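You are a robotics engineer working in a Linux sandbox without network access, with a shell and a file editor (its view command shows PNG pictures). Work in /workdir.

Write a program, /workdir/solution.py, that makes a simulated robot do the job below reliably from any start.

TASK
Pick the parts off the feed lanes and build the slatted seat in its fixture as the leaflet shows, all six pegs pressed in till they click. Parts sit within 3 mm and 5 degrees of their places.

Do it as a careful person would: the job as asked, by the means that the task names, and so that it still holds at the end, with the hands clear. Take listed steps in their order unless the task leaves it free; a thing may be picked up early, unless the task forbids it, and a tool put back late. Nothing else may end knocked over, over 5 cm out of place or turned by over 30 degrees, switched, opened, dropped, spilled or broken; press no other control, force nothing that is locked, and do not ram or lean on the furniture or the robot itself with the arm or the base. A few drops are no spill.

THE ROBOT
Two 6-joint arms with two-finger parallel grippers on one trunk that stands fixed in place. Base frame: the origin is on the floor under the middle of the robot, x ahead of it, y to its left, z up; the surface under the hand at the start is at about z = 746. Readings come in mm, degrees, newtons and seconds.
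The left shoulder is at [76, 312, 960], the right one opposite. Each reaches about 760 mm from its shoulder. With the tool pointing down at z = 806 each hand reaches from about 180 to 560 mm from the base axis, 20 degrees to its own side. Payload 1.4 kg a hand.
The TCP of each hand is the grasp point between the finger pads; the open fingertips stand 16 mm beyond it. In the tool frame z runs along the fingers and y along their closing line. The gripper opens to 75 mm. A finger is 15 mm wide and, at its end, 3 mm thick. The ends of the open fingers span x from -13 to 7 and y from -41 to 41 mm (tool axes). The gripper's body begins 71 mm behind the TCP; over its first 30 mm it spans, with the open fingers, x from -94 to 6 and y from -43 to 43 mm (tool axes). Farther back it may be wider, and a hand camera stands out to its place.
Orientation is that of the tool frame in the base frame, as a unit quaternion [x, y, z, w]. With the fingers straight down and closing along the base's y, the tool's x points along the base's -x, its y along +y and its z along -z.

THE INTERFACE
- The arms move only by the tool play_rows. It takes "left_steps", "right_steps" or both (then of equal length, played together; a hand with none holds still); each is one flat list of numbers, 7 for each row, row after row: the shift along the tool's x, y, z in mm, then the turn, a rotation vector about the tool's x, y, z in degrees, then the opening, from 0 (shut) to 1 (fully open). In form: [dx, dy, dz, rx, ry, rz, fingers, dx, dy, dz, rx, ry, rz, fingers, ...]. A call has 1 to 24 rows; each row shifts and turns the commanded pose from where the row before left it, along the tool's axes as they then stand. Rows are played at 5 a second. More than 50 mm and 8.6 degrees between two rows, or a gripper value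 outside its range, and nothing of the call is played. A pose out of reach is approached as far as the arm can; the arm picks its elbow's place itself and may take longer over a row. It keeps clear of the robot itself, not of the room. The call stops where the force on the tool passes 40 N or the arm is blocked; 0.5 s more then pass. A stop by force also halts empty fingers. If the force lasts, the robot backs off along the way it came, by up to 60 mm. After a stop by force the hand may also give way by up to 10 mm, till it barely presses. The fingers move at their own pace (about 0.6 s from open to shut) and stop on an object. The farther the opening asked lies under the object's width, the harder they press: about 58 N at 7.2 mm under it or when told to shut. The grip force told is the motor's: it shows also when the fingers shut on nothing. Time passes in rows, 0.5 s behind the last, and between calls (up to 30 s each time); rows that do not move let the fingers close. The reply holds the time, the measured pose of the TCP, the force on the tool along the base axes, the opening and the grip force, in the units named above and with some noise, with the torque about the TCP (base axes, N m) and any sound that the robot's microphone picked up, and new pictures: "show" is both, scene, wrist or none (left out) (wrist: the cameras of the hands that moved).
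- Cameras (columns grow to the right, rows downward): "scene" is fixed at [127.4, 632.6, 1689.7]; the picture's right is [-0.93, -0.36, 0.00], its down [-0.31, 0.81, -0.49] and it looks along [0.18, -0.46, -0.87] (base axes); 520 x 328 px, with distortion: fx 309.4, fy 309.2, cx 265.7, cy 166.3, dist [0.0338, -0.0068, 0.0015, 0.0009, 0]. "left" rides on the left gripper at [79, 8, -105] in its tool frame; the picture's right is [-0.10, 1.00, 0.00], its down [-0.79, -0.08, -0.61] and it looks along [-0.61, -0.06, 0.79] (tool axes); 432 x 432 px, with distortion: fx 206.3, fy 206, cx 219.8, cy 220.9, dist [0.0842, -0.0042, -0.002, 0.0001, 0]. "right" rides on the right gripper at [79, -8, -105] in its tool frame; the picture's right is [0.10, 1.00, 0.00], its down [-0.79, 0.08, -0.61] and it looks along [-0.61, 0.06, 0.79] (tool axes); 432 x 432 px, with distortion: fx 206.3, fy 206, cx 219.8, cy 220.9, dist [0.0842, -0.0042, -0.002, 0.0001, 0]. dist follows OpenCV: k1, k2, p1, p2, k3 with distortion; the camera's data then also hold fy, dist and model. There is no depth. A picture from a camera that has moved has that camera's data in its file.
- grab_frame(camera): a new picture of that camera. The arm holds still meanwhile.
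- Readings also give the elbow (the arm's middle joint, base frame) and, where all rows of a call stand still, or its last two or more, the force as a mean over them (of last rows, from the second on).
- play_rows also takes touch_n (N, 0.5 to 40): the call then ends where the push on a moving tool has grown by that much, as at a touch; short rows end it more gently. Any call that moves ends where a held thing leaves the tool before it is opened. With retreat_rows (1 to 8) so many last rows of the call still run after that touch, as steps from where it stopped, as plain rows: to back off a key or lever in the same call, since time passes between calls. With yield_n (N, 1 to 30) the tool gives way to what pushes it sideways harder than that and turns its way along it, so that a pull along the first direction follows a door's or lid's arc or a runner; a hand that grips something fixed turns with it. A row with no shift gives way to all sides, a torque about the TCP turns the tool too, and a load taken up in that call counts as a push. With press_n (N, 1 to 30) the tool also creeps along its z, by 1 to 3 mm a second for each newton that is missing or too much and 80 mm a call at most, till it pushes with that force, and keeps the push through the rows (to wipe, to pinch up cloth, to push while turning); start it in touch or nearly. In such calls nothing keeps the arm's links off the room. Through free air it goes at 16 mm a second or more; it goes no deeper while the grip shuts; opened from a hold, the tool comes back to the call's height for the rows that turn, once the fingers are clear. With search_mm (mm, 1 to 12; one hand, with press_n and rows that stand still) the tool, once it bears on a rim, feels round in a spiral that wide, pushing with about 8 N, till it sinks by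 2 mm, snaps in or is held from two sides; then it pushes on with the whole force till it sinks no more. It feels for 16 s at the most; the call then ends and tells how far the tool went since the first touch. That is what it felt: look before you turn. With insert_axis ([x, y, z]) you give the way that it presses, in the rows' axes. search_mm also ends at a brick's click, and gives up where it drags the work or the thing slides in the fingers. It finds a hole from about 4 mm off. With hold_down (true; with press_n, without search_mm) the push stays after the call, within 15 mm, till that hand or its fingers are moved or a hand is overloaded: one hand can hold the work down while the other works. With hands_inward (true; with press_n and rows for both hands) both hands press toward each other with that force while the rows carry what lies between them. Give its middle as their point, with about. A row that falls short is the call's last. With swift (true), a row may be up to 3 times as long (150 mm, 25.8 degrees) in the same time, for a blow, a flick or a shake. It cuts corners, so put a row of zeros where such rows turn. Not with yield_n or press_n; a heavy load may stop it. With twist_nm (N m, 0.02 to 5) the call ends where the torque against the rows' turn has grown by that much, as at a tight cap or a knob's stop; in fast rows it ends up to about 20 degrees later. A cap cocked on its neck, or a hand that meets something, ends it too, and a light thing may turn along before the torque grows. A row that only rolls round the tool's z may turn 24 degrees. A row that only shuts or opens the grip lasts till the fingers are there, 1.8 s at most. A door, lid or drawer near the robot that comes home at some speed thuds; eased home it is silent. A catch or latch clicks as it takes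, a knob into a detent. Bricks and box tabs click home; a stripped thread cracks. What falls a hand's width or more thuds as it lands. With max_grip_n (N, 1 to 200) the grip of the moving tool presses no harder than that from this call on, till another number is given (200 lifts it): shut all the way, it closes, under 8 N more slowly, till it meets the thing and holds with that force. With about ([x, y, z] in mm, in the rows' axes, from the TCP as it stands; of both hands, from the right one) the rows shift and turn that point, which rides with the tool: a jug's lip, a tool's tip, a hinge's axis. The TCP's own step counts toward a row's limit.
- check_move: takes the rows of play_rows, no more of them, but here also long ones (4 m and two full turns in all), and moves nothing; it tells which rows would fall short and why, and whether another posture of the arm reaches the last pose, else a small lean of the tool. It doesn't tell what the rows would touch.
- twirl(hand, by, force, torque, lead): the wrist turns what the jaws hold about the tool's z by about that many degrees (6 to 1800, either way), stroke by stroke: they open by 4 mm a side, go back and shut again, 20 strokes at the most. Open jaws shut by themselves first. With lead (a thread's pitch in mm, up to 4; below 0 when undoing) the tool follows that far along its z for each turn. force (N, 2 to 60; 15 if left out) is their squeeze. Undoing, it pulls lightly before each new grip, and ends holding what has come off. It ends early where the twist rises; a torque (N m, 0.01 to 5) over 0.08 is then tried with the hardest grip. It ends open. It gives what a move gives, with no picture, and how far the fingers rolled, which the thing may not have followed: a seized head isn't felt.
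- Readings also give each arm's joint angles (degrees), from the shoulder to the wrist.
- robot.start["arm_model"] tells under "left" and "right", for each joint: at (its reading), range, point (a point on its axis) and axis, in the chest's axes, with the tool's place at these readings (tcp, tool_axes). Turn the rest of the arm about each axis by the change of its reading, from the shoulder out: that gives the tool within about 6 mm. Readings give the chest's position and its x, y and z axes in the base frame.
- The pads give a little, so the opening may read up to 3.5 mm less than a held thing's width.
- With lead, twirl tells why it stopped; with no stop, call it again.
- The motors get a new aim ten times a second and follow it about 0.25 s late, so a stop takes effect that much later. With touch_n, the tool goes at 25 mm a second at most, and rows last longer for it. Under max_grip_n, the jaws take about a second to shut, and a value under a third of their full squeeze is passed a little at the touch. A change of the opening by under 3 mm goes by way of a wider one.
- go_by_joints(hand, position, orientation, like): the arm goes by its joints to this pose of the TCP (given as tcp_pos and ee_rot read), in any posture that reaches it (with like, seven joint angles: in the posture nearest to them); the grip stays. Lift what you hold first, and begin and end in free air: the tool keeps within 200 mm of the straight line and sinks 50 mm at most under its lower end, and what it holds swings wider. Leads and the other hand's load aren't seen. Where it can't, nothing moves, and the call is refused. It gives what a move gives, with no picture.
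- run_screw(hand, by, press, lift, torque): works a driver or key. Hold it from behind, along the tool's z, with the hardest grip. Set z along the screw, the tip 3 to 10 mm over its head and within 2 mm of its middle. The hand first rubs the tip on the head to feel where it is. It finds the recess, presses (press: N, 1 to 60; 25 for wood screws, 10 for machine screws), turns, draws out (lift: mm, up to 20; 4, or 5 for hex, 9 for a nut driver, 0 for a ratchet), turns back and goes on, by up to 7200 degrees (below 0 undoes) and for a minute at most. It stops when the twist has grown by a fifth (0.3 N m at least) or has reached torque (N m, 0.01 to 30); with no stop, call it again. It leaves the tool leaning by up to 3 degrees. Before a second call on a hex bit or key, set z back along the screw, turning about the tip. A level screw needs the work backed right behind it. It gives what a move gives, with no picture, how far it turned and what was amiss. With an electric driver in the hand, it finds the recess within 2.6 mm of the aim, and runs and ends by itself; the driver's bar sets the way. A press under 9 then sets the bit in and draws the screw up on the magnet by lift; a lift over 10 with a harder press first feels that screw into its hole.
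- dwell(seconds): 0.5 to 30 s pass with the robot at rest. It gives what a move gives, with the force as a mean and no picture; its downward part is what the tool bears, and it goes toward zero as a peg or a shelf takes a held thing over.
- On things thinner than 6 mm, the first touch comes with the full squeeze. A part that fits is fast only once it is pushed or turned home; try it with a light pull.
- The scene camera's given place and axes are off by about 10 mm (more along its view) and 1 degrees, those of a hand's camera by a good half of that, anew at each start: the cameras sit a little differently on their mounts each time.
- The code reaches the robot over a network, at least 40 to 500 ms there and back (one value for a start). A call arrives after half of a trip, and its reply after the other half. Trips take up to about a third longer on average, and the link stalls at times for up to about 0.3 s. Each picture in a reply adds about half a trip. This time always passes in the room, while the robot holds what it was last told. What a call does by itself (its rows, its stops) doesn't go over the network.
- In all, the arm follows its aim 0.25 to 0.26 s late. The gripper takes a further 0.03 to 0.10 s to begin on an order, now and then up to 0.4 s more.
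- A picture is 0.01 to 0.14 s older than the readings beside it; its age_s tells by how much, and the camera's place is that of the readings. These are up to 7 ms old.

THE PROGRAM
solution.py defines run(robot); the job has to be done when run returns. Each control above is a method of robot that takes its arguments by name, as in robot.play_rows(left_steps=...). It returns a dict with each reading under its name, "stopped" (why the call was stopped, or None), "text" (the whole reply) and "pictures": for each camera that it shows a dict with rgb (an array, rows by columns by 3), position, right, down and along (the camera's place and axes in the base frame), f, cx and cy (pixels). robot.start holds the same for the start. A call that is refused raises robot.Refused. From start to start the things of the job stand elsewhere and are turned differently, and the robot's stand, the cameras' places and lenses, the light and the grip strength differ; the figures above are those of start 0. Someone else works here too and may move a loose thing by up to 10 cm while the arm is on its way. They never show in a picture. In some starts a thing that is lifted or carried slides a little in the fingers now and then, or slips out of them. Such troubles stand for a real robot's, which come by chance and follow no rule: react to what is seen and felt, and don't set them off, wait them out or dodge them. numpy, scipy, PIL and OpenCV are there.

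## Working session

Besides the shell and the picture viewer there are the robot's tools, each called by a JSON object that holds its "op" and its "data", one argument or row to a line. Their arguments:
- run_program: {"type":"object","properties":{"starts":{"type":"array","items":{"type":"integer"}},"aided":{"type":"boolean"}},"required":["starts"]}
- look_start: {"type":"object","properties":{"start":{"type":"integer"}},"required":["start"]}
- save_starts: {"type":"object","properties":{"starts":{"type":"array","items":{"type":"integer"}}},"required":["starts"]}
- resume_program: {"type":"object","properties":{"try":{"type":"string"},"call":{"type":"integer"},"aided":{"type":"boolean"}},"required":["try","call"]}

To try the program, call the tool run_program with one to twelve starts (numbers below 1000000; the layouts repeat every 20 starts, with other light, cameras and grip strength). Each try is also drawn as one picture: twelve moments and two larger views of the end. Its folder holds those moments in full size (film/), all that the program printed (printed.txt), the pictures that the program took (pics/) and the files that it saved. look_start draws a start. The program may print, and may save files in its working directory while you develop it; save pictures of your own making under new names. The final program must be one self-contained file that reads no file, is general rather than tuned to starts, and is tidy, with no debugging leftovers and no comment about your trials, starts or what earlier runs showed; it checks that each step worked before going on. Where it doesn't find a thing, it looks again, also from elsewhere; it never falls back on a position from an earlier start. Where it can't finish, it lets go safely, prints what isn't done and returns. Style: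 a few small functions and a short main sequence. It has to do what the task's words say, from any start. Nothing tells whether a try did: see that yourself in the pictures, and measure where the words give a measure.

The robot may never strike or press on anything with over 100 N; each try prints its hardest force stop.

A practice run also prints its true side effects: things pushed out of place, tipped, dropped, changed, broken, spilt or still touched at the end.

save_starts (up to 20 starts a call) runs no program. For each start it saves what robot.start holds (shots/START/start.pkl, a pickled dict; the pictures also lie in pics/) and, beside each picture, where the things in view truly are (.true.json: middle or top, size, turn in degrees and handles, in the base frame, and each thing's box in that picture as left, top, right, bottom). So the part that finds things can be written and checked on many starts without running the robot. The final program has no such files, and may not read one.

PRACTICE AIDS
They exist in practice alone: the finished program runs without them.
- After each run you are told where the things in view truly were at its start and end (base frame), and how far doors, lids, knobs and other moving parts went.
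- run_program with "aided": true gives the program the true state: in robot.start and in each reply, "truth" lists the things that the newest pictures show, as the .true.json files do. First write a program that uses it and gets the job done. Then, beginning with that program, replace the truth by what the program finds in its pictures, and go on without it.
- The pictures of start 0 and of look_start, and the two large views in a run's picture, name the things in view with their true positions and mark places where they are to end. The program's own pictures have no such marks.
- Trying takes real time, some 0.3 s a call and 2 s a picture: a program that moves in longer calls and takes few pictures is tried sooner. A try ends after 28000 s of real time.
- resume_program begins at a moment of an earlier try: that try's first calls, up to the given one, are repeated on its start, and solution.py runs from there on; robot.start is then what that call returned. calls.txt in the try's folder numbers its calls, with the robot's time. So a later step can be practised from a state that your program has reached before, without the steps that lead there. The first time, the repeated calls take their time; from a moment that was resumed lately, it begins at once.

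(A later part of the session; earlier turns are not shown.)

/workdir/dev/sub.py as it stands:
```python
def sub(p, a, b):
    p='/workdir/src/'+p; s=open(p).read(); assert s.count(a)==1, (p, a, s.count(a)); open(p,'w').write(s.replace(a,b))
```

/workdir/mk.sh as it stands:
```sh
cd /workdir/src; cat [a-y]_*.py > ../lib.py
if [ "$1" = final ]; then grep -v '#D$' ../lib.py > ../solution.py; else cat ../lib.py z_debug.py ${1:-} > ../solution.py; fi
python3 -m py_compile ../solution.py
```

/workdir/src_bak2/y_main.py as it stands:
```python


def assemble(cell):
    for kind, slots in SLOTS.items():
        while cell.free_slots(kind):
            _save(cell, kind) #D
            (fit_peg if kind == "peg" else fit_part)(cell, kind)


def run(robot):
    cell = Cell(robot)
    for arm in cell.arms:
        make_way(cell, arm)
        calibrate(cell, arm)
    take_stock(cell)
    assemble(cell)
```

```bash
cd /workdir; cat src/e_parts.py; cat src/y_main.py
```

```text
# ---------------------------------------------------------------- slats and rails

def holding(arm, at):
    """The tool pose that puts the held thing at this pose."""
    return at @ inv(arm.mount @ arm.load.pose)


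SLIDES = poses(grid(range(-12, 13, 3), [0], range(-9, 10, 3), [0], range(-15, 16, 3), [0]))


def check_load(cell, arm):
    """Look, and return where the held thing is. It may have slid in the fingers."""
    view, load = arm.view(), arm.load
    load.cov = load.cov + spread(0.7, 0.3, 0.7, 1, 1, 0.3)
    tool = view.pose @ inv(arm.mount)
    refind(view, load, tool @ SLIDES @ inv(tool), spread(2, 1, 2, 3, 2, 1), cell.things())
    return cell.look(arm, view=view).pose @ load.pose


def release(cell, arm, opening, things):
    """Open the fingers, add what they held to these things, and lift the hand off it."""
    load, arm.load = arm.load, None
    thing = Thing(load.kind, load.shape, arm.tool() @ arm.mount @ load.pose, spread(1, 1, 2, 2, 1.5, 0.5))
    things.append(thing)
    arm.grip(opening)
    arm.move(raised(arm.tool(), 20), speed=7)
    arm.move(arm.within_reach(raised(arm.tool(), 70 if load.kind != "peg" else 25)))
    return thing


def lift(cell, arm, thing, held, cov):
    """Lift the thing that the fingers have shut on, and see how it lies in them."""
    cell.loose.remove(thing)
    arm.load, arm.source = Thing(thing.kind, thing.shape, inv(arm.mount) @ held, cov, True), thing.pose
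    arm.move(raised(arm.tool(), 15), speed=6)
    arm.move(arm.within_reach(raised(arm.tool(), 70)))
    check_load(cell, arm)


def way_in(kind, slot, flip=1):
    """How a part gets into its slot: two stages, each a pose to set it down at and the axis to slide it along.

    A pose is a twist in the slot's frame. The part is tilted so that it cannot slide past its stop.
    """
    lead = [flip, flip, 0] if kind == "side rail" else [-1, flip, 0]
    if kind == "pale slat" and abs(slot[0, 3]) > 100:
        lead[0], stages = np.sign(slot[0, 3]), [((-3, -3.5, 0, 4, 0, 0), 1), ((-3, 5, 0, 2, 2, 0), 0)]
    elif kind == "cross rail":
        stages = [((-3, -3.5, 10, -7, 0, 0), 1), ((-3, 4, 2, 0, -2.5, 0), 0)]
    else:
        stages = [((-3, -3.5, 0, -7, 2, 0), 0), ((4, -3, -5, -7, 0, 0), 1)]
    along, across, _ = slot[:3, :3].T @ lead
    signs = np.array([along, across, 1, across, along, 1])
    return [(start * signs, np.eye(6)[axis] * signs) for start, axis in stages]


def place_slack(arm, kind, slot, grasp):
    return min(arm.slack(raised(at @ grasp, 25)) for at in (slot, slot @ pose(*way_in(kind, slot)[0][0])))


def plan_part(arm, part, slot):
    """The best grasp (in the part's frame) and the way round in the slot, with a score for ease of reach."""
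    plans = []
    for turn, offset, pitch in itertools.product((0, 180), (38, 0, -38), (0, 10, -10, 20, -20)):
        grasp = pose(rz=turn) @ pose(-offset, 0, part.shape.size[2] / 2 + 1.5) @ DOWN @ pose(ry=pitch)
        pick = min(arm.slack(part.pose @ grasp), arm.slack(raised(part.pose @ grasp, 40)), 18)
        for goal in (slot, slot @ pose(rz=180)) if pick > 0 else ():
            slack = min(pick, place_slack(arm, part.kind, goal, grasp))
            plans.append((slack - 0.05 * (38 - offset) - 0.2 * abs(pitch), grasp, goal))
    return max(plans, key=lambda plan: plan[0], default=(-99, None, None))


def next_part(cell, kind):
    """Share out the loose parts of this kind to the free slots, and return the job that is to be done first."""
    parts, slots = cell.all(kind), cell.free_slots(kind)
    jobs = [[max(((*plan_part(arm, part, slot), arm, part) for arm in cell.arms), key=lambda job: job[0])
             for slot in slots] for part in parts]
    shares = ([row[k] for row, k in zip(jobs, order)] for order in itertools.permutations(range(len(slots))))
    share = max(shares, key=lambda share: sum(min(job[0], 0) * 10 + job[0] for job in share))
    print('plan', *[f'{j[0]:.1f} {j[3].name} {twist(j[2]).round()[[0,1,5]]} {twist(j[1]).round()};' for j in share]) #D
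    return min(share, key=lambda job: job[4].pose[1, 3])[1:]


def ease_in(cell, arm, part, grasp, opening):
    """Roll and shift the grasp a little, so that the open fingers pass between the part and its neighbours."""
    changes = grid([0], range(-5, 6), [8], (-9, -6, -3, 0, 3, 6, 9), [0], [0])
    grasps = backed(grasp @ poses(changes), 8)
    free = room(apply(part.pose @ grasps, hand_points(arm, opening)), cell.things(), 5).min(1)
    best = np.argmax(free - abs(changes[:, 1]) / 10 - (changes[:, 3] / 7) ** 2)
    print("ease", changes[best], free[best]) #D
    return grasps[best]


def pick_part(cell, arm, part, grasp):
    opening = part.shape.size[1] + 14
    arm.fingers = opening / 75
    approach = ease_in(cell, arm, part, grasp, opening)
    travel(arm, backed(part.pose @ approach, 50))
    for gap in (60, 26):
        arm.settle(backed(part.pose @ approach, gap), 2.5)
        part.cov = part.cov + spread(1, 1, 1, 0.5, 0.2, 0.2)
        cell.look(arm)
        if merit(part) < 0.4:
            raise Failed(f"a {part.kind} is no longer where it was seen")
        approach = ease_in(cell, arm, part, grasp, opening)
    arm.settle(backed(part.pose @ approach, 20), 1)
    arm.settle(part.pose @ approach, 1.2)
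    print("at grasp", twist(inv(part.pose @ approach) @ arm.tool())) #D
    arm.grip(0)
    print("opening", arm.opening) #D
    if abs(arm.opening - part.shape.size[1]) > 5:
        raise Failed(f"the fingers missed the {part.kind}")
    held = twist(inv(arm.tool()) @ part.pose @ grasp) * [1, 0, 1, 0, 1, 0]
    lift(cell, arm, part, pose(*held) @ inv(grasp), spread(2, 1, 2, 3, 2, 1))
    print("in hand", twist(arm.mount @ arm.load.pose @ grasp)) #D


def work_in(cell, arm, slot, flip):
    """Set the held part down beside its place, slide it up against two stops in turn, and press it home."""
    stages, up = way_in(arm.load.kind, slot, flip), np.eye(6)[2]
    at = lambda place: holding(arm, slot @ pose(*place))
    believed = lambda: twist(inv(slot) @ arm.tool() @ arm.mount @ arm.load.pose)
    for height in (50, 28):
        arm.settle(arm.within_reach(at(stages[0][0] + height * up)), 2)
        check_load(cell, arm)
    arm.move(at(stages[0][0] + 22 * up))
    arm.settle(at(stages[0][0] + 17 * up), 1.2)
    print("hover", believed(), stages[0][0]) #D
    for start, way in stages:
        arm.press(at(start))
        here = believed()
        print("down", here, arm.force) #D
        arm.press(*(at(here + way * min(3 * k, 12) + up * (-7, -2)[k % 2]) for k in range(1, 8)))
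        print("slid", believed(), arm.force) #D
    arm.press(at(8 * way - 8 * up), at(-16 * up))
    arm.press(*(at(6 * way * side - 16 * up) for side in (1, -1, 1, -1, 0)), speed=6)
    print("wiggled", believed(), arm.force) #D
    arm.relax()
    miss = twist(inv(slot) @ check_load(cell, arm))
    print("relaxed", miss, arm.force) #D
    return miss[2] < 2.2


def seat_part(cell, arm, slot):
    for flip in (1, -1, 1, -1):
        if work_in(cell, arm, slot, flip):
            break
        print("! retry", arm.load.kind, twist(slot)[:2]) #D
        arm.move(raised(arm.tool(), 30), speed=6)
    part = release(cell, arm, arm.load.shape.size[1] + 9, cell.placed)
    cell.look(arm)
    print("placed", part.kind, twist(inv(slot) @ part.pose), part.support) #D
    if abs(twist(inv(slot) @ part.pose)[:3]).max() > 3.5:
        print("! not seated") #D
        cell.placed.remove(part)
        cell.loose.append(part)
        raise Failed(f"a {part.kind} does not lie in its place")


def fit_part(cell, kind):
    grasp, slot, arm, part = next_part(cell, kind)
    make_way(cell, arm)
    pick_part(cell, arm, part, grasp)
    travel(arm, holding(arm, slot))
    seat_part(cell, arm, slot)


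# ---------------------------------------------------------------- the job

def in_the_way(cell):
    """The loose pegs that lie where the seat is to be."""
    return [peg for peg in cell.all("peg") if (abs(apply(peg.pose, PEG_POINTS)[:, :2]) < 149).all(1).any()]


def next_step(cell):
    """Do the next thing that the leaflet asks for."""
    if cell.unclicked():
        return press_peg(cell, cell.unclicked()[0])
    kind = next(kind for kind in SLOTS if cell.free_slots(kind))
    _save(cell, kind) #D
    if not cell.all(kind):
        raise Failed(f"no {kind} was found")
    if kind == "peg":
        return fit_peg(cell)
    if in_the_way(cell):
        return move_peg(cell, in_the_way(cell)[0])
    return fit_part(cell, kind)


def let_go(cell, arm):
    """Put down what the arm holds, and take the open hand clear."""
    if arm.load and arm.opening < 4:
        cell.loose.append(Thing(arm.load.kind, arm.load.shape, arm.tool() @ arm.mount @ arm.load.pose, RIGID))
        arm.load = None
    elif arm.load and arm.load.kind == "peg":
        put_down_peg(cell, arm)
    elif arm.load:
        travel(arm, holding(arm, arm.source))
        arm.settle(holding(arm, raised(arm.source, 25)), 2)
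        arm.move(holding(arm, arm.source), speed=4)
        release(cell, arm, arm.opening + 9, cell.loose)
    elif not arm.fingers:
        arm.grip(max(arm.opening + 9, PEG_OPENING))
    park(arm)


def left_to_do(cell):
    places = [f"place a {kind}" for kind in SLOTS for _ in cell.free_slots(kind)]
    return places + ["click a peg home"] * (len(cell.free_slots("peg")) + len(cell.unclicked()))


def assemble(cell):
    """Build the seat step by step. After a setback, look over the table anew and go on from there."""
    take_stock(cell)
    while left_to_do(cell) and cell.setbacks < 7:
        before = len(left_to_do(cell))
        try:
            next_step(cell)
        except Failed as failure:
            print(f"Setback: {failure}.")
            _save(cell, "setback") #D
            for arm in cell.arms:
                let_go(cell, arm)
            take_stock(cell)
        cell.setbacks = 0 if len(left_to_do(cell)) < before else cell.setbacks + 1


def withdraw(cell, arm):
    """Take the hand clear at the end, with its fingers open."""
    try:
        let_go(cell, arm)
    except (Failed, cell.robot.Refused):
        arm.load = None
        arm.grip(75)
        arm.move(arm.within_reach(raised(arm.tool(), 80)))


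def run(robot):
    cell = Cell(robot)
    try:
        for arm in cell.arms:
            make_way(cell, arm)
            calibrate(cell, arm)
        assemble(cell)
    except (Failed, robot.Refused) as failure:
        print(f"Stopped: {failure}.")
    for arm in cell.arms:
        withdraw(cell, arm)
    undone = ", ".join(left_to_do(cell))
    print(f"Not done: {undone}." if undone else "Done: the seat is built and all pegs are home.")
```

```bash
cd /workdir; cat src/f_pegs.py; cat src/z_debug.py; cat res.sh
```

```text
# ---------------------------------------------------------------- pegs

def tip_grip(lean):
    """A grip with the very fingertips, which then clear the rail when the peg is home."""
    tool = DOWN @ pose(ry=-lean)
    lowest = apply(tool, [FINGER_TIP[0], FINGER_BACK[0]])[:, 2].min()
    return pose(-apply(tool, [np.clip(lean / 6, -4, 4), 0, 16])[0], 0, -0.5 - lowest) @ tool


def peg_grip(lean, roll=0, aside=0, depth=9, along=0):
    return pose(z=-along) @ DOWN @ pose(ry=-lean) @ pose(rx=roll) @ pose(-aside, 0, -depth)


HEAD_GRIPS = grid((-45, -30, -10, 0, 10, 20, 30, 35, 40, 45, 50, 55, 60), (0, -15, 15, -30, 30), (0, -3, 3), (9, 12), [0])
GRIPS = np.vstack([HEAD_GRIPS, grid((-110, -90, -70, -55, -40, 70, 90, 110), (0, -15, 15), [0], (10, 13), (18, 28))])
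GRIP_POSES, ON_SHAFT = np.array([peg_grip(*grip) for grip in GRIPS]), GRIPS[:, 4] > 0
GRIP_COSTS = (np.where(ON_SHAFT, 10, (GRIPS[:, 0] / 30) ** 2 + np.maximum(-GRIPS[:, 0], 0) / 6)
              + abs(GRIPS[:, 1:4] - [0, 0, 9]) @ [1 / 6, 1 / 4, 1 / 3])
TIP_LEANS = np.arange(-20, 51, 5)
TIP_GRIPS = np.array([tip_grip(lean) for lean in TIP_LEANS])
TURNS = np.array([pose(rz=turn) for turn in range(0, 360, 10)])
PEG_OPENING = 32
PEG_POINTS = grid([0], [0], (-40, -30, -20, -10, 0))
TOO_AWKWARD = 25


def strain(arm, tools):
    """A cost that grows as these tool poses, or those a little above them, near the ends of the joints' ranges."""
    return 10 * np.exp(-np.maximum(np.minimum(arm.slack(tools), arm.slack(raised(tools, 35))), -9) / 3)


def awkwardness(arm, tools, opening, things):
    """The strain at each of these tool poses, plus a cost that grows as the hand nears one of the things."""
    cost, hand = strain(arm, tools), hand_points(arm, opening)
    reached = cost < 12
    for chunk in np.array_split(np.argwhere(reached), 20):
        index = tuple(chunk.T)
        cost[index] += 18 * np.exp(-np.maximum(room(apply(tools[index], hand), things).min(1), -5) / 2.1)
    return np.where(reached, cost, 200)


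def cheapest(costs):
    return np.unravel_index(costs.argmin(), costs.shape)


def pick_costs(cell, arm, peg):
    """What it costs to take the peg, for each turn about it and each grip."""
    tools = peg.pose @ TURNS[:, None] @ GRIP_POSES
    eyes = (raised(tools, 55) @ arm.mount)[..., :3, 3]
    unseen = hidden(np.vstack([STAND.boxes, FIXTURE.boxes]), peg.pose[:3, 3], eyes.reshape(-1, 3)).reshape(eyes.shape[:2])
    return awkwardness(arm, tools, PEG_OPENING, cell.things(peg)) + 2 * unseen + GRIP_COSTS + cell.doubt(len(TURNS), 1)


def next_peg(cell):
    """Share out the loose pegs to the free holes. Returns the easiest of those jobs: cost, arm, peg, tool pose, hole."""
    pegs, holes = cell.all("peg"), cell.free_slots("peg")
    seated = [hole @ TURNS[:, None] @ GRIP_POSES for hole in holes]
    to_seat = [[(strain(arm, tools).min(0) + 100 * ON_SHAFT) for tools in seated] for arm in cell.arms]
    costs = np.array([[pick_costs(cell, arm, peg) + np.array(seat)[:, None] for arm, seat in zip(cell.arms, to_seat)]
                      for peg in pegs]).swapaxes(1, 2)
    least = costs.min((2, 3, 4))
    peg, hole = min(zip(*linear_sum_assignment(least)), key=lambda job: least[job])
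    arm, turn, grip = cheapest(costs[peg, hole])
    print("plan", least[linear_sum_assignment(least)], cell.arms[arm].name, twist(pegs[peg].pose), holes[hole][:2, 3], turn * 10, GRIPS[grip]) #D
    return least[peg, hole], cell.arms[arm], pegs[peg], TURNS[turn] @ GRIP_POSES[grip], holes[hole]


def above(tool, height):
    """The tool's pose on its way up, with no shift along the fingers' closing line."""
    return pose(*height * unit([0, 0, 1] - tool[:3, 1] * tool[2, 1])) @ tool


def close_on_peg(cell, arm, peg, grip, cov):
    """Come down on the peg, looking twice on the way, and shut the fingers on it."""
    make_way(cell, arm)
    arm.fingers = PEG_OPENING / 75
    if norm(twist(inv(arm.tool()) @ raised(peg.pose @ grip, 45))) > 30:
        travel(arm, peg.pose @ grip)
    for height in (55, 24):
        arm.settle(arm.within_reach(raised(peg.pose @ grip, height)), 2.5)
        peg.cov = cov if height > 50 else peg.cov + cov / 4
        view = cell.look(arm, (5, 4, 3, 2, 1.5, 1))
        print("peg at", twist(peg.pose), merit(peg)) #D
        if peg in cell.loose and (peg.samples > 25 and peg.support < 0.4 or head_missing(view, peg, cell.things(peg))):
            raise Failed("a peg is no longer where it was seen")
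    arm.settle(above(peg.pose @ grip, 18), 1.5)
    arm.move(above(peg.pose @ grip, 8), speed=5)
    arm.settle(peg.pose @ grip, 0.8, most=5)
    arm.grip(0)
    print("opening", arm.opening) #D
    if not 5 < arm.opening < 23:
        raise Failed("the fingers missed a peg")


def pick_peg(cell, arm, peg, grip):
    close_on_peg(cell, arm, peg, grip, PEG_SPREAD)
    held = inv(arm.tool()) @ peg.pose
    held[1, 3] = 0
    lift(cell, arm, peg, held, spread(1.5, 0.7, 1.5, 4, 4, 0.01))
    print("in hand", twist(arm.mount @ arm.load.pose @ grip), merit(arm.load)) #D


def true_hole(cell, slot):
    """The slot of a peg, moved to where the hole in the uppermost part is seen to be."""
    holes = [apply(part.pose, [x, 0, 0]) for part in cell.placed if part.kind != "peg" for x in part.shape.holes]
    top = max((hole for hole in holes if norm(hole[:2] - slot[:2, 3]) < 10), key=lambda hole: hole[2])
    return pose(*top[:2], slot[2, 3])


def start_peg(cell, arm, slot):
    """Bring the held peg over its hole, feel it in as far as the fingers allow, and let go of it."""
    for attempt in range(3):
        costs = awkwardness(arm, holding(arm, raised(slot, 10) @ TURNS), 26, cell.things())
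        turn = TURNS[(costs + attempt * cell.doubt(len(TURNS))).argmin()]
        at = lambda height: holding(arm, raised(true_hole(cell, slot), height) @ turn)
        believed = lambda: twist(inv(true_hole(cell, slot) @ turn) @ arm.tool() @ arm.mount @ arm.load.pose) #D
        travel(arm, at(70))
        for height in (70, 48):
            arm.settle(arm.within_reach(at(height)), 2)
            check_load(cell, arm)
        arm.settle(at(42), 0.7)
        print("hover", costs.min(), believed(), twist(arm.mount @ arm.load.pose)) #D
        _save(cell, "over hole") #D
        arm.heard = ""
        arm.play([], wait=2, free=False, press_n=15, search_mm=4, insert_axis=(-arm.tool()[2, :3]).tolist())
        clicked = "snap" in arm.heard
        height = (arm.tool() @ arm.mount @ arm.load.pose - slot)[2, 3]
        print("felt", believed(), arm.force, clicked) #D
        if clicked or (check_load(cell, arm) - slot)[2, 3] < 22 and height < 22:
            release(cell, arm, 28, cell.placed).clicked = clicked
            return
        print("! peg not in", believed()) #D
        arm.move(raised(arm.tool(), 50 - height), speed=6)
    raise Failed("a peg does not go into its hole")


def press_peg(cell, peg):
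    """Take the peg's head with the fingertips, and press till it clicks."""
    slot = true_hole(cell, min(SLOTS["peg"], key=lambda slot: norm(slot - peg.pose)))
    for newtons in (22, 30, 30):
        peg.pose = pose(*slot[:2, 3], peg.pose[2, 3])
        tools = peg.pose @ TURNS[:, None] @ TIP_GRIPS
        costs = [awkwardness(arm, tools, PEG_OPENING, cell.things(peg)) + (TIP_LEANS / 30) ** 2 + cell.doubt(len(TURNS), 1)
                 + norm((tools - arm.tool()) * [1, 1, 1, 0.01], axis=(2, 3)) for arm in cell.arms]
        arm, turn, lean = cheapest(np.array(costs))
        print("press", np.min(costs), arm, turn * 10, TIP_LEANS[lean]) #D
        arm = cell.arms[arm]
        close_on_peg(cell, arm, peg, TURNS[turn] @ TIP_GRIPS[lean], spread(0.3, 0.3, 2, 0.5, 0.5, 0.01))
        held, arm.heard = inv(arm.tool()) @ peg.pose, ""
        if arm.play([raised(arm.reading, -depth) for depth in range(5, 111, 5)], touch_n=newtons):
            arm.relax()
        peg.pose, clicked = arm.tool() @ held, "snap" in arm.heard
        print("pressed", twist(inv(slot) @ peg.pose), arm.force, clicked) #D
        arm.grip(28)
        arm.move(raised(arm.tool(), 20), speed=7)
        arm.move(arm.within_reach(raised(arm.tool(), 25)))
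        peg.pose, peg.cov = pose(*slot[:2, 3], max(peg.pose[2, 3], slot[2, 3])), spread(0.3, 0.3, 2, 0.5, 0.5, 0.01)
        cell.look(arm)
        print("peg seen", twist(inv(slot) @ peg.pose), merit(peg)) #D
        if clicked or newtons > 25 and (peg.pose - slot)[2, 3] < 0.7:
            peg.clicked = True
            return
        print("! no click") #D
    raise Failed("a peg does not click")


def resting_places(cell):
    """Free places for a peg, each with a cost: upright on the table, or else lying in the middle of the fixture."""
    spots = [pose(x, y, TABLE + 40) for x, y in grid((178, 230, 260), range(-300, 401, 35))]
    spots += [pose(x, y, z + 9, rz=turn) @ pose(ry=-84) for x, y, z, turn in grid((-58, 0, 58), (-30, 30), (0, 18), (90, 180, 270))]
    spots = np.array([spot for spot in spots if room(apply(raised(spot, 15), PEG_POINTS), cell.things()).min() > 11
                      and -1 < room(apply(spot, PEG_POINTS), cell.things())[0] < 6 and apart(spot, cell.all("peg"), 60)])
    later = spots[:, None] @ np.concatenate([TURNS[::3] @ peg_grip(lean, depth=12) for lean in (10, 35, 60)])
    costs = np.min([awkwardness(arm, later, PEG_OPENING, cell.things()) for arm in cell.arms], axis=(0, 2))
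    return spots, costs + 10 * (spots[:, 2, 2] < 0.9)


def put_down_peg(cell, arm):
    """Put the held peg where its head can be taken with ease."""
    spots, costs = resting_places(cell)
    goals = spots[:, None] @ TURNS
    costs = costs[:, None] + awkwardness(arm, holding(arm, goals), PEG_OPENING, cell.things())
    goal = goals[cheapest(costs + norm((goals - arm.tool())[..., :2, 3], axis=-1) / 200 + cell.doubt(len(spots), 1))]
    print("put down", costs.min(), twist(goal)) #D
    travel(arm, holding(arm, goal))
    arm.settle(arm.within_reach(holding(arm, raised(goal, 30))), 2)
    check_load(cell, arm)
    arm.settle(holding(arm, raised(goal, 8)), 1.5)
    arm.move(holding(arm, raised(goal, -4)), speed=2)
    release(cell, arm, PEG_OPENING, cell.loose)


def move_peg(cell, peg):
    """Take a peg that is in the way, or lies so that it cannot be brought into a hole, to a better place."""
    costs = np.array([pick_costs(cell, arm, peg) for arm in cell.arms])
    arm, turn, grip = cheapest(costs)
    print("move peg", costs.min(), arm, turn * 10, GRIPS[grip]) #D
    if costs.min() > 2 * TOO_AWKWARD:
        raise Failed("a peg lies where the hands cannot take it")
    pick_peg(cell, cell.arms[arm], peg, TURNS[turn] @ GRIP_POSES[grip])
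    put_down_peg(cell, cell.arms[arm])
    take_stock(cell)


def fit_peg(cell):
    cost, arm, peg, grip, slot = next_peg(cell)
    if cost > TOO_AWKWARD and peg.pose[2, 2] < 0.9:
        return move_peg(cell, peg)
    if cost > 2 * TOO_AWKWARD:
        raise Failed("a peg stands where the hands cannot take it")
    pick_peg(cell, arm, peg, grip)
    start_peg(cell, arm, slot)


import pickle as _pk, traceback as _tb
_LOG = []
import time as _tm
_T0 = _tm.time()
import builtins as _bi
_TXT = open('trace.txt', 'w')
def print(*a, **k):
    _bi.print(*a, file=_TXT, flush=True)
    if str(a[0]).startswith(('RESULT', 'Traceback', 'Not', 'Done', '!', 'Setback', 'Stopped')): _bi.print(*a)
_N = [0]
np.set_printoptions(suppress=True, linewidth=200, precision=2)
def _draw(view, things, sc=2):
    im = cv2.resize(view.rgb[..., ::-1].astype('u1'), None, fx=sc, fy=sc, interpolation=cv2.INTER_CUBIC)
    for th in things:
        keep = th.support, th.samples
        m = match(view, th, things, 1)
        th.support, th.samples = keep
        if m:
            for p, z, w in zip(view.project(apply(view.seen_from(th), m[0])), m[1], m[3]):
                cv2.circle(im, tuple((((p + .5) * sc - .5) * 16).astype(int)), 14, (0, 200, 0) if w > 0 and norm(p - z) < .9 else (0, 0, 255), -1, cv2.LINE_AA, 4)
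    return im
_look = Cell.look
def _look2(self, arm, *a, **k):
    view = _look(self, arm, *a, **k)
    _N[0] += 1
    ths = self.things() + [arm.load] * bool(arm.load)
    print(f"  look{_N[0]} {arm.name} t={arm.reply['t']} rt={_tm.time() - _T0:.0f} cpu={_tm.process_time():.0f} c={_C[0]} innov", twist(inv(arm.calibration.guess) @ view.pose).round(1), ' '.join(f"{t.kind[:2]}{'*' if t.held else ''}{t.support:.2f}/{t.samples}" for t in ths if t.samples > 5))
    cv2.imwrite(f'look{_N[0]:03d}.jpg', _draw(view, ths))
    _LOG.append(dict(n=_N[0], arm=arm.name, joints=arm.calibration.joints, opening=arm.opening, pose=view.pose, cov=view.cov, call=_C[0], png=cv2.imencode('.png', view.rgb.astype('u1'))[1], mount=arm.mount, lens=view.lens, dist=view.dist, guess=arm.calibration.guess,
                     things=[(t.kind, t.pose, t.held, t.support) for t in ths]))
    return view
Cell.look = _look2
_C = [0]
class _Spy:
    def __init__(s, robot): s._r = robot; s.start = robot.start; s.Refused = robot.Refused; s.truth = robot.start.get('truth')
    def __getattr__(s, n):
        def f(**k):
            r = getattr(s._r, n)(**k); _C[0] += 1
            if r.get('truth'): s.truth = r['truth']
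            extra = [l for l in r['text'].split('\n') if n != 'grab_frame' and not l.startswith(('t:', 'left_', 'right_', 'chest', 'left joints', 'right joints', 'pictures'))]
            if extra: print(f'  [call {_C[0]} t={r.get("t")}]', ' | '.join(extra))
            return r
        return f
_run = run
def run(robot):
    try:
        globals().get('_main', _run)(_Spy(robot))
    except Exception:
        print(_tb.format_exc())
    _pk.dump(_LOG, open('log.pkl', 'wb'))


def _thing_out(t):
    return t and dict(kind=t.kind, pose=t.pose, cov=t.cov, held=t.held, support=t.support, samples=t.samples, clicked=t.clicked)
def _thing_in(d):
    if not d: return None
    t = Thing(d['kind'], {**SHAPES, 'fixture': FIXTURE, 'peg': PEG, 'stand': STAND, 'leaflet': globals().get('LEAFLET')}[d['kind']], d['pose'], d['cov'], d['held'])
    t.support, t.samples, t.clicked = d['support'], d['samples'], d.get('clicked', False)
    return t
def _save(cell, tag):
    st = dict(call=_C[0], tag=tag, arms=[dict(name=a.name, told_mount=a.told_mount, fingers=a.fingers, aim=a.aim, lag=a.lag, load=_thing_out(a.load), source=a.source, cal=dict(a.calibration.__dict__)) for a in cell.arms],
              lists={k: [_thing_out(t) for t in v] for k, v in cell.__dict__.items() if isinstance(v, list) and k != 'arms'})
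    _pk.dump(st, open(f'state{_C[0]:04d}.pkl', 'wb'))
    print(f'== checkpoint {_C[0]} {tag}')
def _restore(robot, st):
    _init = Arm.__init__
    def init(self, robot, name):
        d = [a for a in st['arms'] if a['name'] == name][0]
        self.robot, self.name, self.side = robot, name, 1 if name == 'left' else -1
        self.load, self.fingers, self.heard, self.lag = _thing_in(d['load']), d['fingers'], '', d['lag']
        self.read(robot.start); self.told_mount = d['told_mount']; self.source = d.get('source')
        self.aim = d['aim'] if d['aim'] is not None else self.reading @ self.lag
        self.calibration = Calibration(self.side, d['cal']['mount']); self.calibration.__dict__.update(d['cal'])
    Arm.__init__ = init
    cell = Cell(robot)
    Arm.__init__ = _init
    for k, v in st['lists'].items(): setattr(cell, k, [_thing_in(t) for t in v])
    _C[0] = st['call']
    return cell
# usage: sh res.sh RUN CALL body.txt
cd /workdir
python3 - "$1" "$2" "$3" <<'PY'
import sys, base64
run, call, body = sys.argv[1:]
b = base64.b64encode(open(f'runs/{run}/state{int(call):04d}.pkl', 'rb').read()).decode()
open('src/_res.txt', 'w').write(f'\nimport base64 as _b64\n_ST = _pk.loads(_b64.b64decode("{b}"))\n' + open('src/' + body).read())
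PY
sh mk.sh _res.txt
```

```bash
cd /workdir; python3 - <<'E'
import sys; sys.path.insert(0,'dev')
from sub import sub
sub('src/z_debug.py', "things=[(t.kind, t.pose, t.held, t.support) for t in ths]))", "things=[(t.kind, t.pose, t.held, t.support) for t in ths], truth=getattr(self.robot, 'truth', None)))")
E
sh mk.sh; tail -5 solution.py; cat dev/sub.py
```

```text
    cell = Cell(robot)
    Arm.__init__ = _init
    for k, v in st['lists'].items(): setattr(cell, k, [_thing_in(t) for t in v])
    _C[0] = st['call']
    return cell
def sub(p, a, b):
    p='/workdir/src/'+p; s=open(p).read(); assert s.count(a)==1, (p, a, s.count(a)); open(p,'w').write(s.replace(a,b))
Traceback (most recent call last):
  File "<stdin>", line 3, in <module>
  File "/workdir/dev/sub.py", line 2, in sub
    p='/workdir/src/'+p; s=open(p).read(); assert s.count(a)==1, (p, a, s.count(a)); open(p,'w').write(s.replace(a,b))
                           ~~~~^^^
FileNotFoundError: [Errno 2] No such file or directory: '/workdir/src/src/z_debug.py'
```

```bash
cd /workdir; python3 - <<'E'
import sys; sys.path.insert(0,'dev')
from sub import sub
sub('z_debug.py', "things=[(t.kind, t.pose, t.held, t.support) for t in ths]))", "things=[(t.kind, t.pose, t.held, t.support) for t in ths], truth=getattr(self.robot, 'truth', None)))")
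E
sh mk.sh; grep -c truth solution.py; cp -r src src_bak4
```

```text
3
```

{"op": "run_program", "data": {
  "starts": [48,53,51,56,57,47,52,59,40,44,55,58],
  "aided": true
}}

```text
start 48: the program ran to its end; ended at 1803 s after 1003 calls; force stops 0; side effects: none; picture: runs/028_start48/film.png
truly, at the start (base frame, mm): pale seat slat middle [330.0, 528.0, 791.0], turned 0.0 degrees; brown seat slat middle [330.0, 393.0, 791.0], turned 0.0 degrees; pale seat slat middle [330.0, -209.0, 791.0], turned 0.0 degrees; brown seat slat middle [330.0, -344.0, 791.0], turned 0.0 degrees; pale seat slat middle [330.0, 258.0, 791.0], turned 0.0 degrees; square side rail middle [330.0, 317.0, 789.0], turned 0.0 degrees; square side rail middle [330.0, -150.0, 789.0], turned 0.0 degrees; flat cross rail middle [330.0, 457.0, 788.0], turned 0.0 degrees; flat cross rail middle [330.0, -280.0, 788.0], turned 0.0 degrees; brown peg middle [523.0, 299.0, 762.0], turned -43.0 degrees; brown peg middle [545.0, -191.0, 762.0], turned -100.0 degrees; brown peg middle [579.0, -28.0, 762.0], turned -106.0 degrees; brown peg middle [481.0, 102.0, 756.0], turned 89.0 degrees; brown peg middle [581.0, -133.0, 762.0], turned 118.0 degrees; brown peg middle [536.0, -120.0, 762.0], turned 3.0 degrees
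truly, at the end (base frame, mm): pale seat slat middle [446.0, 50.0, 759.0], turned -90.0 degrees; brown seat slat middle [388.0, 50.0, 759.0], turned -90.0 degrees; pale seat slat middle [214.0, 50.0, 759.0], turned 90.0 degrees; brown seat slat middle [272.0, 50.0, 759.0], turned 90.0 degrees; pale seat slat middle [330.0, 50.0, 759.0], turned 90.0 degrees; square side rail middle [330.0, 140.0, 777.0], turned 0.0 degrees; square side rail middle [330.0, -40.0, 777.0], turned 0.0 degrees; flat cross rail middle [445.0, 50.0, 781.0], turned -90.0 degrees; flat cross rail middle [214.0, 50.0, 781.0], turned 90.0 degrees; brown peg middle [330.0, 140.0, 780.0], turned -73.0 degrees; brown peg middle [214.0, -40.0, 781.0], turned 50.0 degrees; brown peg middle [445.0, -40.0, 780.0], turned 5.0 degrees; brown peg middle [446.0, 140.0, 780.0], turned -166.0 degrees; brown peg middle [214.0, 140.0, 780.0], turned -131.0 degrees; brown peg middle [330.0, -40.0, 780.0], turned -67.0 degrees
! stock [0, 0, 0, 0, -1]
! stock [0, 0, 0, 0, -1]
! retry pale slat [116.   0.]
! refound brown slat [-0.32 -0.85 -3.53  0.16  2.1  -0.39] 0.5857484116435321 0.661124066021022
! refound side rail [ 0.21 -0.24  0.85 -0.26 -1.78 -0.46] 0.6345402910898118 0.7159254958297008
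! retry cross rail [116.   0.]
! no click
! no click
! no click
Setback: a peg does not click.
! refound peg [-2.19 -1.5   1.77  4.42 -5.99  0.1 ] 0.5237861660322322 0.6086731075257922
! no click
! no click
! no click
Setback: a peg does not click.
Done: the seat is built and all pegs are home.

start 53: the program ran to its end; ended at 1772 s after 871 calls; force stops 7, the hardest at 44 N; side effects: none; picture: runs/028_start53/film.png
truly, at the start (base frame, mm): pale seat slat middle [380.0, 528.0, 791.0], turned 0.0 degrees; brown seat slat middle [380.0, 393.0, 791.0], turned 0.0 degrees; pale seat slat middle [380.0, -209.0, 791.0], turned 0.0 degrees; brown seat slat middle [380.0, -344.0, 791.0], turned 0.0 degrees; pale seat slat middle [380.0, 258.0, 791.0], turned 0.0 degrees; square side rail middle [380.0, 317.0, 789.0], turned 0.0 degrees; square side rail middle [380.0, -150.0, 789.0], turned 0.0 degrees; flat cross rail middle [380.0, 457.0, 788.0], turned 0.0 degrees; flat cross rail middle [380.0, -280.0, 788.0], turned 0.0 degrees; brown peg middle [610.0, 283.0, 762.0], turned -140.0 degrees; brown peg middle [656.0, 361.0, 762.0], turned 64.0 degrees; brown peg middle [648.0, -94.0, 762.0], turned 101.0 degrees; brown peg middle [538.0, -78.0, 753.0], turned -127.0 degrees; brown peg middle [614.0, -177.0, 762.0], turned -75.0 degrees; brown peg middle [553.0, 3.0, 762.0], turned 98.0 degrees
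truly, at the end (base frame, mm): brown seat slat middle [380.0, 393.0, 791.0], turned 0.0 degrees; pale seat slat middle [264.0, 53.0, 764.0], turned 90.0 degrees; brown seat slat middle [380.0, -344.0, 791.0], turned 0.0 degrees; pale seat slat middle [264.0, 49.0, 781.0], turned 91.0 degrees; square side rail middle [380.0, 317.0, 789.0], turned 0.0 degrees; square side rail middle [380.0, -150.0, 789.0], turned 0.0 degrees; flat cross rail middle [380.0, 457.0, 788.0], turned 0.0 degrees; flat cross rail middle [380.0, -280.0, 788.0], turned 0.0 degrees; brown peg middle [610.0, 283.0, 762.0], turned -140.0 degrees; brown peg middle [656.0, 361.0, 762.0], turned 64.0 degrees; brown peg middle [648.0, -94.0, 762.0], turned 101.0 degrees; brown peg middle [555.0, -75.0, 762.0], turned -17.0 degrees; brown peg middle [614.0, -177.0, 762.0], turned -75.0 degrees; brown peg middle [553.0, 3.0, 762.0], turned 98.0 degrees
! refound peg [-3.29  4.12 -3.12  5.98  5.09  2.85] 0.4156163086573171 0.6614093345929811
! retry pale slat [-116.    0.]
! refound pale slat [-0.96 -0.88 -8.92 -4.95 14.39 -1.05] 0.18237857370602611 0.7638838601611387
! retry pale slat [-116.    0.]
! retry pale slat [-116.    0.]
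! retry pale slat [-116.    0.]
! not seated
Setback: a pale slat does not lie in its place.
! stock [-1, 0, 0, 0, 0]
! stock [-1, 0, 0, 0, 0]
! stock [-1, 0, 0, 0, 0]
! retry pale slat [-116.    0.]
! retry pale slat [-116.    0.]
! retry pale slat [-116.    0.]
! retry pale slat [-116.    0.]
! not seated
Setback: a pale slat does not lie in its place.
! stock [-2, 0, 0, 1, 0]
! stock [-2, 0, 0, 1, 0]
! stock [-2, 0, 0, 1, 0]
Setback: the left hand did not get to its place.
! stock [-2, 0, 0, 1, 0]
! stock [-2, 0, 0, 1, 0]
! stock [-2, 0, 0, 1, 0]
Setback: the fingers missed the pale slat.
! stock [-2, 0, 0, 1, 0]
! stock [-2, 0, 0, 1, 0]
! stock [-2, 0, 0, 1, 0]
Setback: the left hand did not get to its place.
! stock [-2, 0, 0, 1, 0]
! stock [-2, 0, 0, 1, 0]
! stock [-2, 0, 0, 1, 0]
Setback: the left hand did not get to its place.
! stock [-2, 0, 0, 1, 0]
! stock [-2, 0, 0, 1, 0]
! stock [-2, 0, 0, 1, 0]
Not done: place a pale slat, place a pale slat, place a pale slat, place a brown slat, place a brown slat, place a side rail, place a side rail, place a cross rail, place a cross rail, place a peg, place a peg, place a peg, place a peg, place a peg, place a peg, click a peg home, click a peg home, click a peg home, click a peg home, click a peg home, click a peg home.

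start 51: the program ran to its end; ended at 1324 s after 868 calls; force stops 1, the hardest at 40 N; side effects: none; picture: runs/028_start51/film.png
truly, at the start (base frame, mm): pale seat slat middle [430.0, 528.0, 791.0], turned 0.0 degrees; brown seat slat middle [430.0, 393.0, 791.0], turned 0.0 degrees; pale seat slat middle [430.0, -209.0, 791.0], turned 0.0 degrees; brown seat slat middle [430.0, -344.0, 791.0], turned 0.0 degrees; pale seat slat middle [430.0, 258.0, 791.0], turned 0.0 degrees; square side rail middle [430.0, 317.0, 789.0], turned 0.0 degrees; square side rail middle [430.0, -150.0, 789.0], turned 0.0 degrees; flat cross rail middle [430.0, 457.0, 788.0], turned 0.0 degrees; flat cross rail middle [430.0, -280.0, 788.0], turned 0.0 degrees; brown peg middle [675.0, 380.0, 762.0], turned 154.0 degrees; brown peg middle [668.0, -90.0, 766.0], turned 99.0 degrees; brown peg middle [615.0, -2.0, 762.0], turned 101.0 degrees; brown peg middle [594.0, 68.0, 762.0], turned -136.0 degrees; brown peg middle [731.0, -185.0, 762.0], turned 63.0 degrees; brown peg middle [658.0, -157.0, 762.0], turned 138.0 degrees
truly, at the end (base frame, mm): pale seat slat middle [430.0, 50.0, 759.0], turned -90.0 degrees; brown seat slat middle [488.0, 50.0, 759.0], turned -90.0 degrees; pale seat slat middle [314.0, 50.0, 759.0], turned 90.0 degrees; brown seat slat middle [372.0, 50.0, 759.0], turned 90.0 degrees; pale seat slat middle [546.0, 50.0, 759.0], turned -90.0 degrees; square side rail middle [430.0, 140.0, 777.0], turned 0.0 degrees; square side rail middle [430.0, -40.0, 777.0], turned 0.0 degrees; flat cross rail middle [546.0, 50.0, 781.0], turned -90.0 degrees; flat cross rail middle [314.0, 51.0, 781.0], turned 90.0 degrees; brown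 peg middle [430.0, -40.0, 780.0], turned 96.0 degrees; brown peg middle [546.0, -40.0, 780.0], turned 77.0 degrees; brown peg middle [546.0, 140.0, 780.0], turned 51.0 degrees; brown peg middle [314.0, -39.0, 780.0], turned 86.0 degrees; brown peg middle [430.0, 140.0, 779.0], turned 3.0 degrees; brown peg middle [314.0, 140.0, 780.0], turned -163.0 degrees
! refound pale slat [-0.27 -0.6  -4.16 -0.65  3.77 -0.25] 0.6504236250550959 0.7604595355516505
Setback: the pale slat slipped out of the fingers.
! retry pale slat [0. 0.]
! refound brown slat [-1.14  0.05 -0.37 -0.   -0.26  0.08] 0.6481536628945801 0.7118048224124334
! refound brown slat [ 0.43 -0.45  2.69  0.52 -2.3  -0.4 ] 0.4961526409247589 0.6527033918612534
! refound brown slat [-0.89 -0.68 -0.53  4.66  1.22 -0.9 ] 0.6798648505965579 0.7298067785872665
! refound cross rail [ 0.3  -0.35  2.14  0.53 -1.29 -0.49] 0.6050919370275042 0.6741979143033726
! retry cross rail [116.   0.]
! peg not in [ 0.01  1.47 33.1   1.55 -1.75 -0.03]
Done: the seat is built and all pegs are home.

start 56: the program ran to its end; ended at 2094 s after 854 calls; force stops 0; side effects: none; picture: runs/028_start56/film.png
truly, at the start (base frame, mm): pale seat slat middle [330.0, 528.0, 791.0], turned 0.0 degrees; brown seat slat middle [330.0, 393.0, 791.0], turned 0.0 degrees; pale seat slat middle [330.0, -209.0, 791.0], turned 0.0 degrees; brown seat slat middle [330.0, -344.0, 791.0], turned 0.0 degrees; pale seat slat middle [330.0, 258.0, 791.0], turned 0.0 degrees; square side rail middle [330.0, 317.0, 789.0], turned 0.0 degrees; square side rail middle [330.0, -150.0, 789.0], turned 0.0 degrees; flat cross rail middle [330.0, 457.0, 788.0], turned 0.0 degrees; flat cross rail middle [330.0, -280.0, 788.0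], turned 0.0 degrees; brown peg middle [584.0, 25.0, 762.0], turned -150.0 degrees; brown peg middle [527.0, -9.0, 766.0], turned -86.0 degrees; brown peg middle [603.0, 64.0, 762.0], turned 81.0 degrees; brown peg middle [543.0, 254.0, 762.0], turned 98.0 degrees; brown peg middle [488.0, 45.0, 762.0], turned -11.0 degrees; brown peg middle [536.0, -235.0, 762.0], turned 67.0 degrees; leaflet middle [724.0, 50.0, 873.0], turned -90.0 degrees
truly, at the end (base frame, mm): pale seat slat middle [330.0, 50.0, 759.0], turned -90.0 degrees; brown seat slat middle [330.0, 393.0, 791.0], turned 0.0 degrees; pale seat slat middle [214.0, 50.0, 759.0], turned 90.0 degrees; brown seat slat middle [330.0, -344.0, 791.0], turned 0.0 degrees; pale seat slat middle [311.0, 274.0, 801.0], turned 9.0 degrees; square side rail middle [330.0, 317.0, 789.0], turned 0.0 degrees; square side rail middle [330.0, -150.0, 789.0], turned 0.0 degrees; flat cross rail middle [330.0, 457.0, 788.0], turned 0.0 degrees; flat cross rail middle [330.0, -280.0, 788.0], turned 0.0 degrees; brown peg middle [584.0, 25.0, 762.0], turned -150.0 degrees; brown peg middle [527.0, -9.0, 766.0], turned -86.0 degrees; brown peg middle [603.0, 64.0, 762.0], turned 81.0 degrees; brown peg middle [543.0, 254.0, 762.0], turned 98.0 degrees; brown peg middle [488.0, 45.0, 762.0], turned -11.0 degrees; brown peg middle [536.0, -235.0, 762.0], turned 67.0 degrees
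! retry pale slat [-116.    0.]
! retry pale slat [-116.    0.]
Setback: the pale slat slipped out of the fingers.
Setback: a pale slat is no longer where it was seen.
Setback: a pale slat is no longer where it was seen.
Setback: a pale slat is no longer where it was seen.
Setback: a pale slat is no longer where it was seen.
Setback: a pale slat is no longer where it was seen.
! stock [-1, 0, 0, 0, 0]
! stock [-1, 0, 0, 1, 0]
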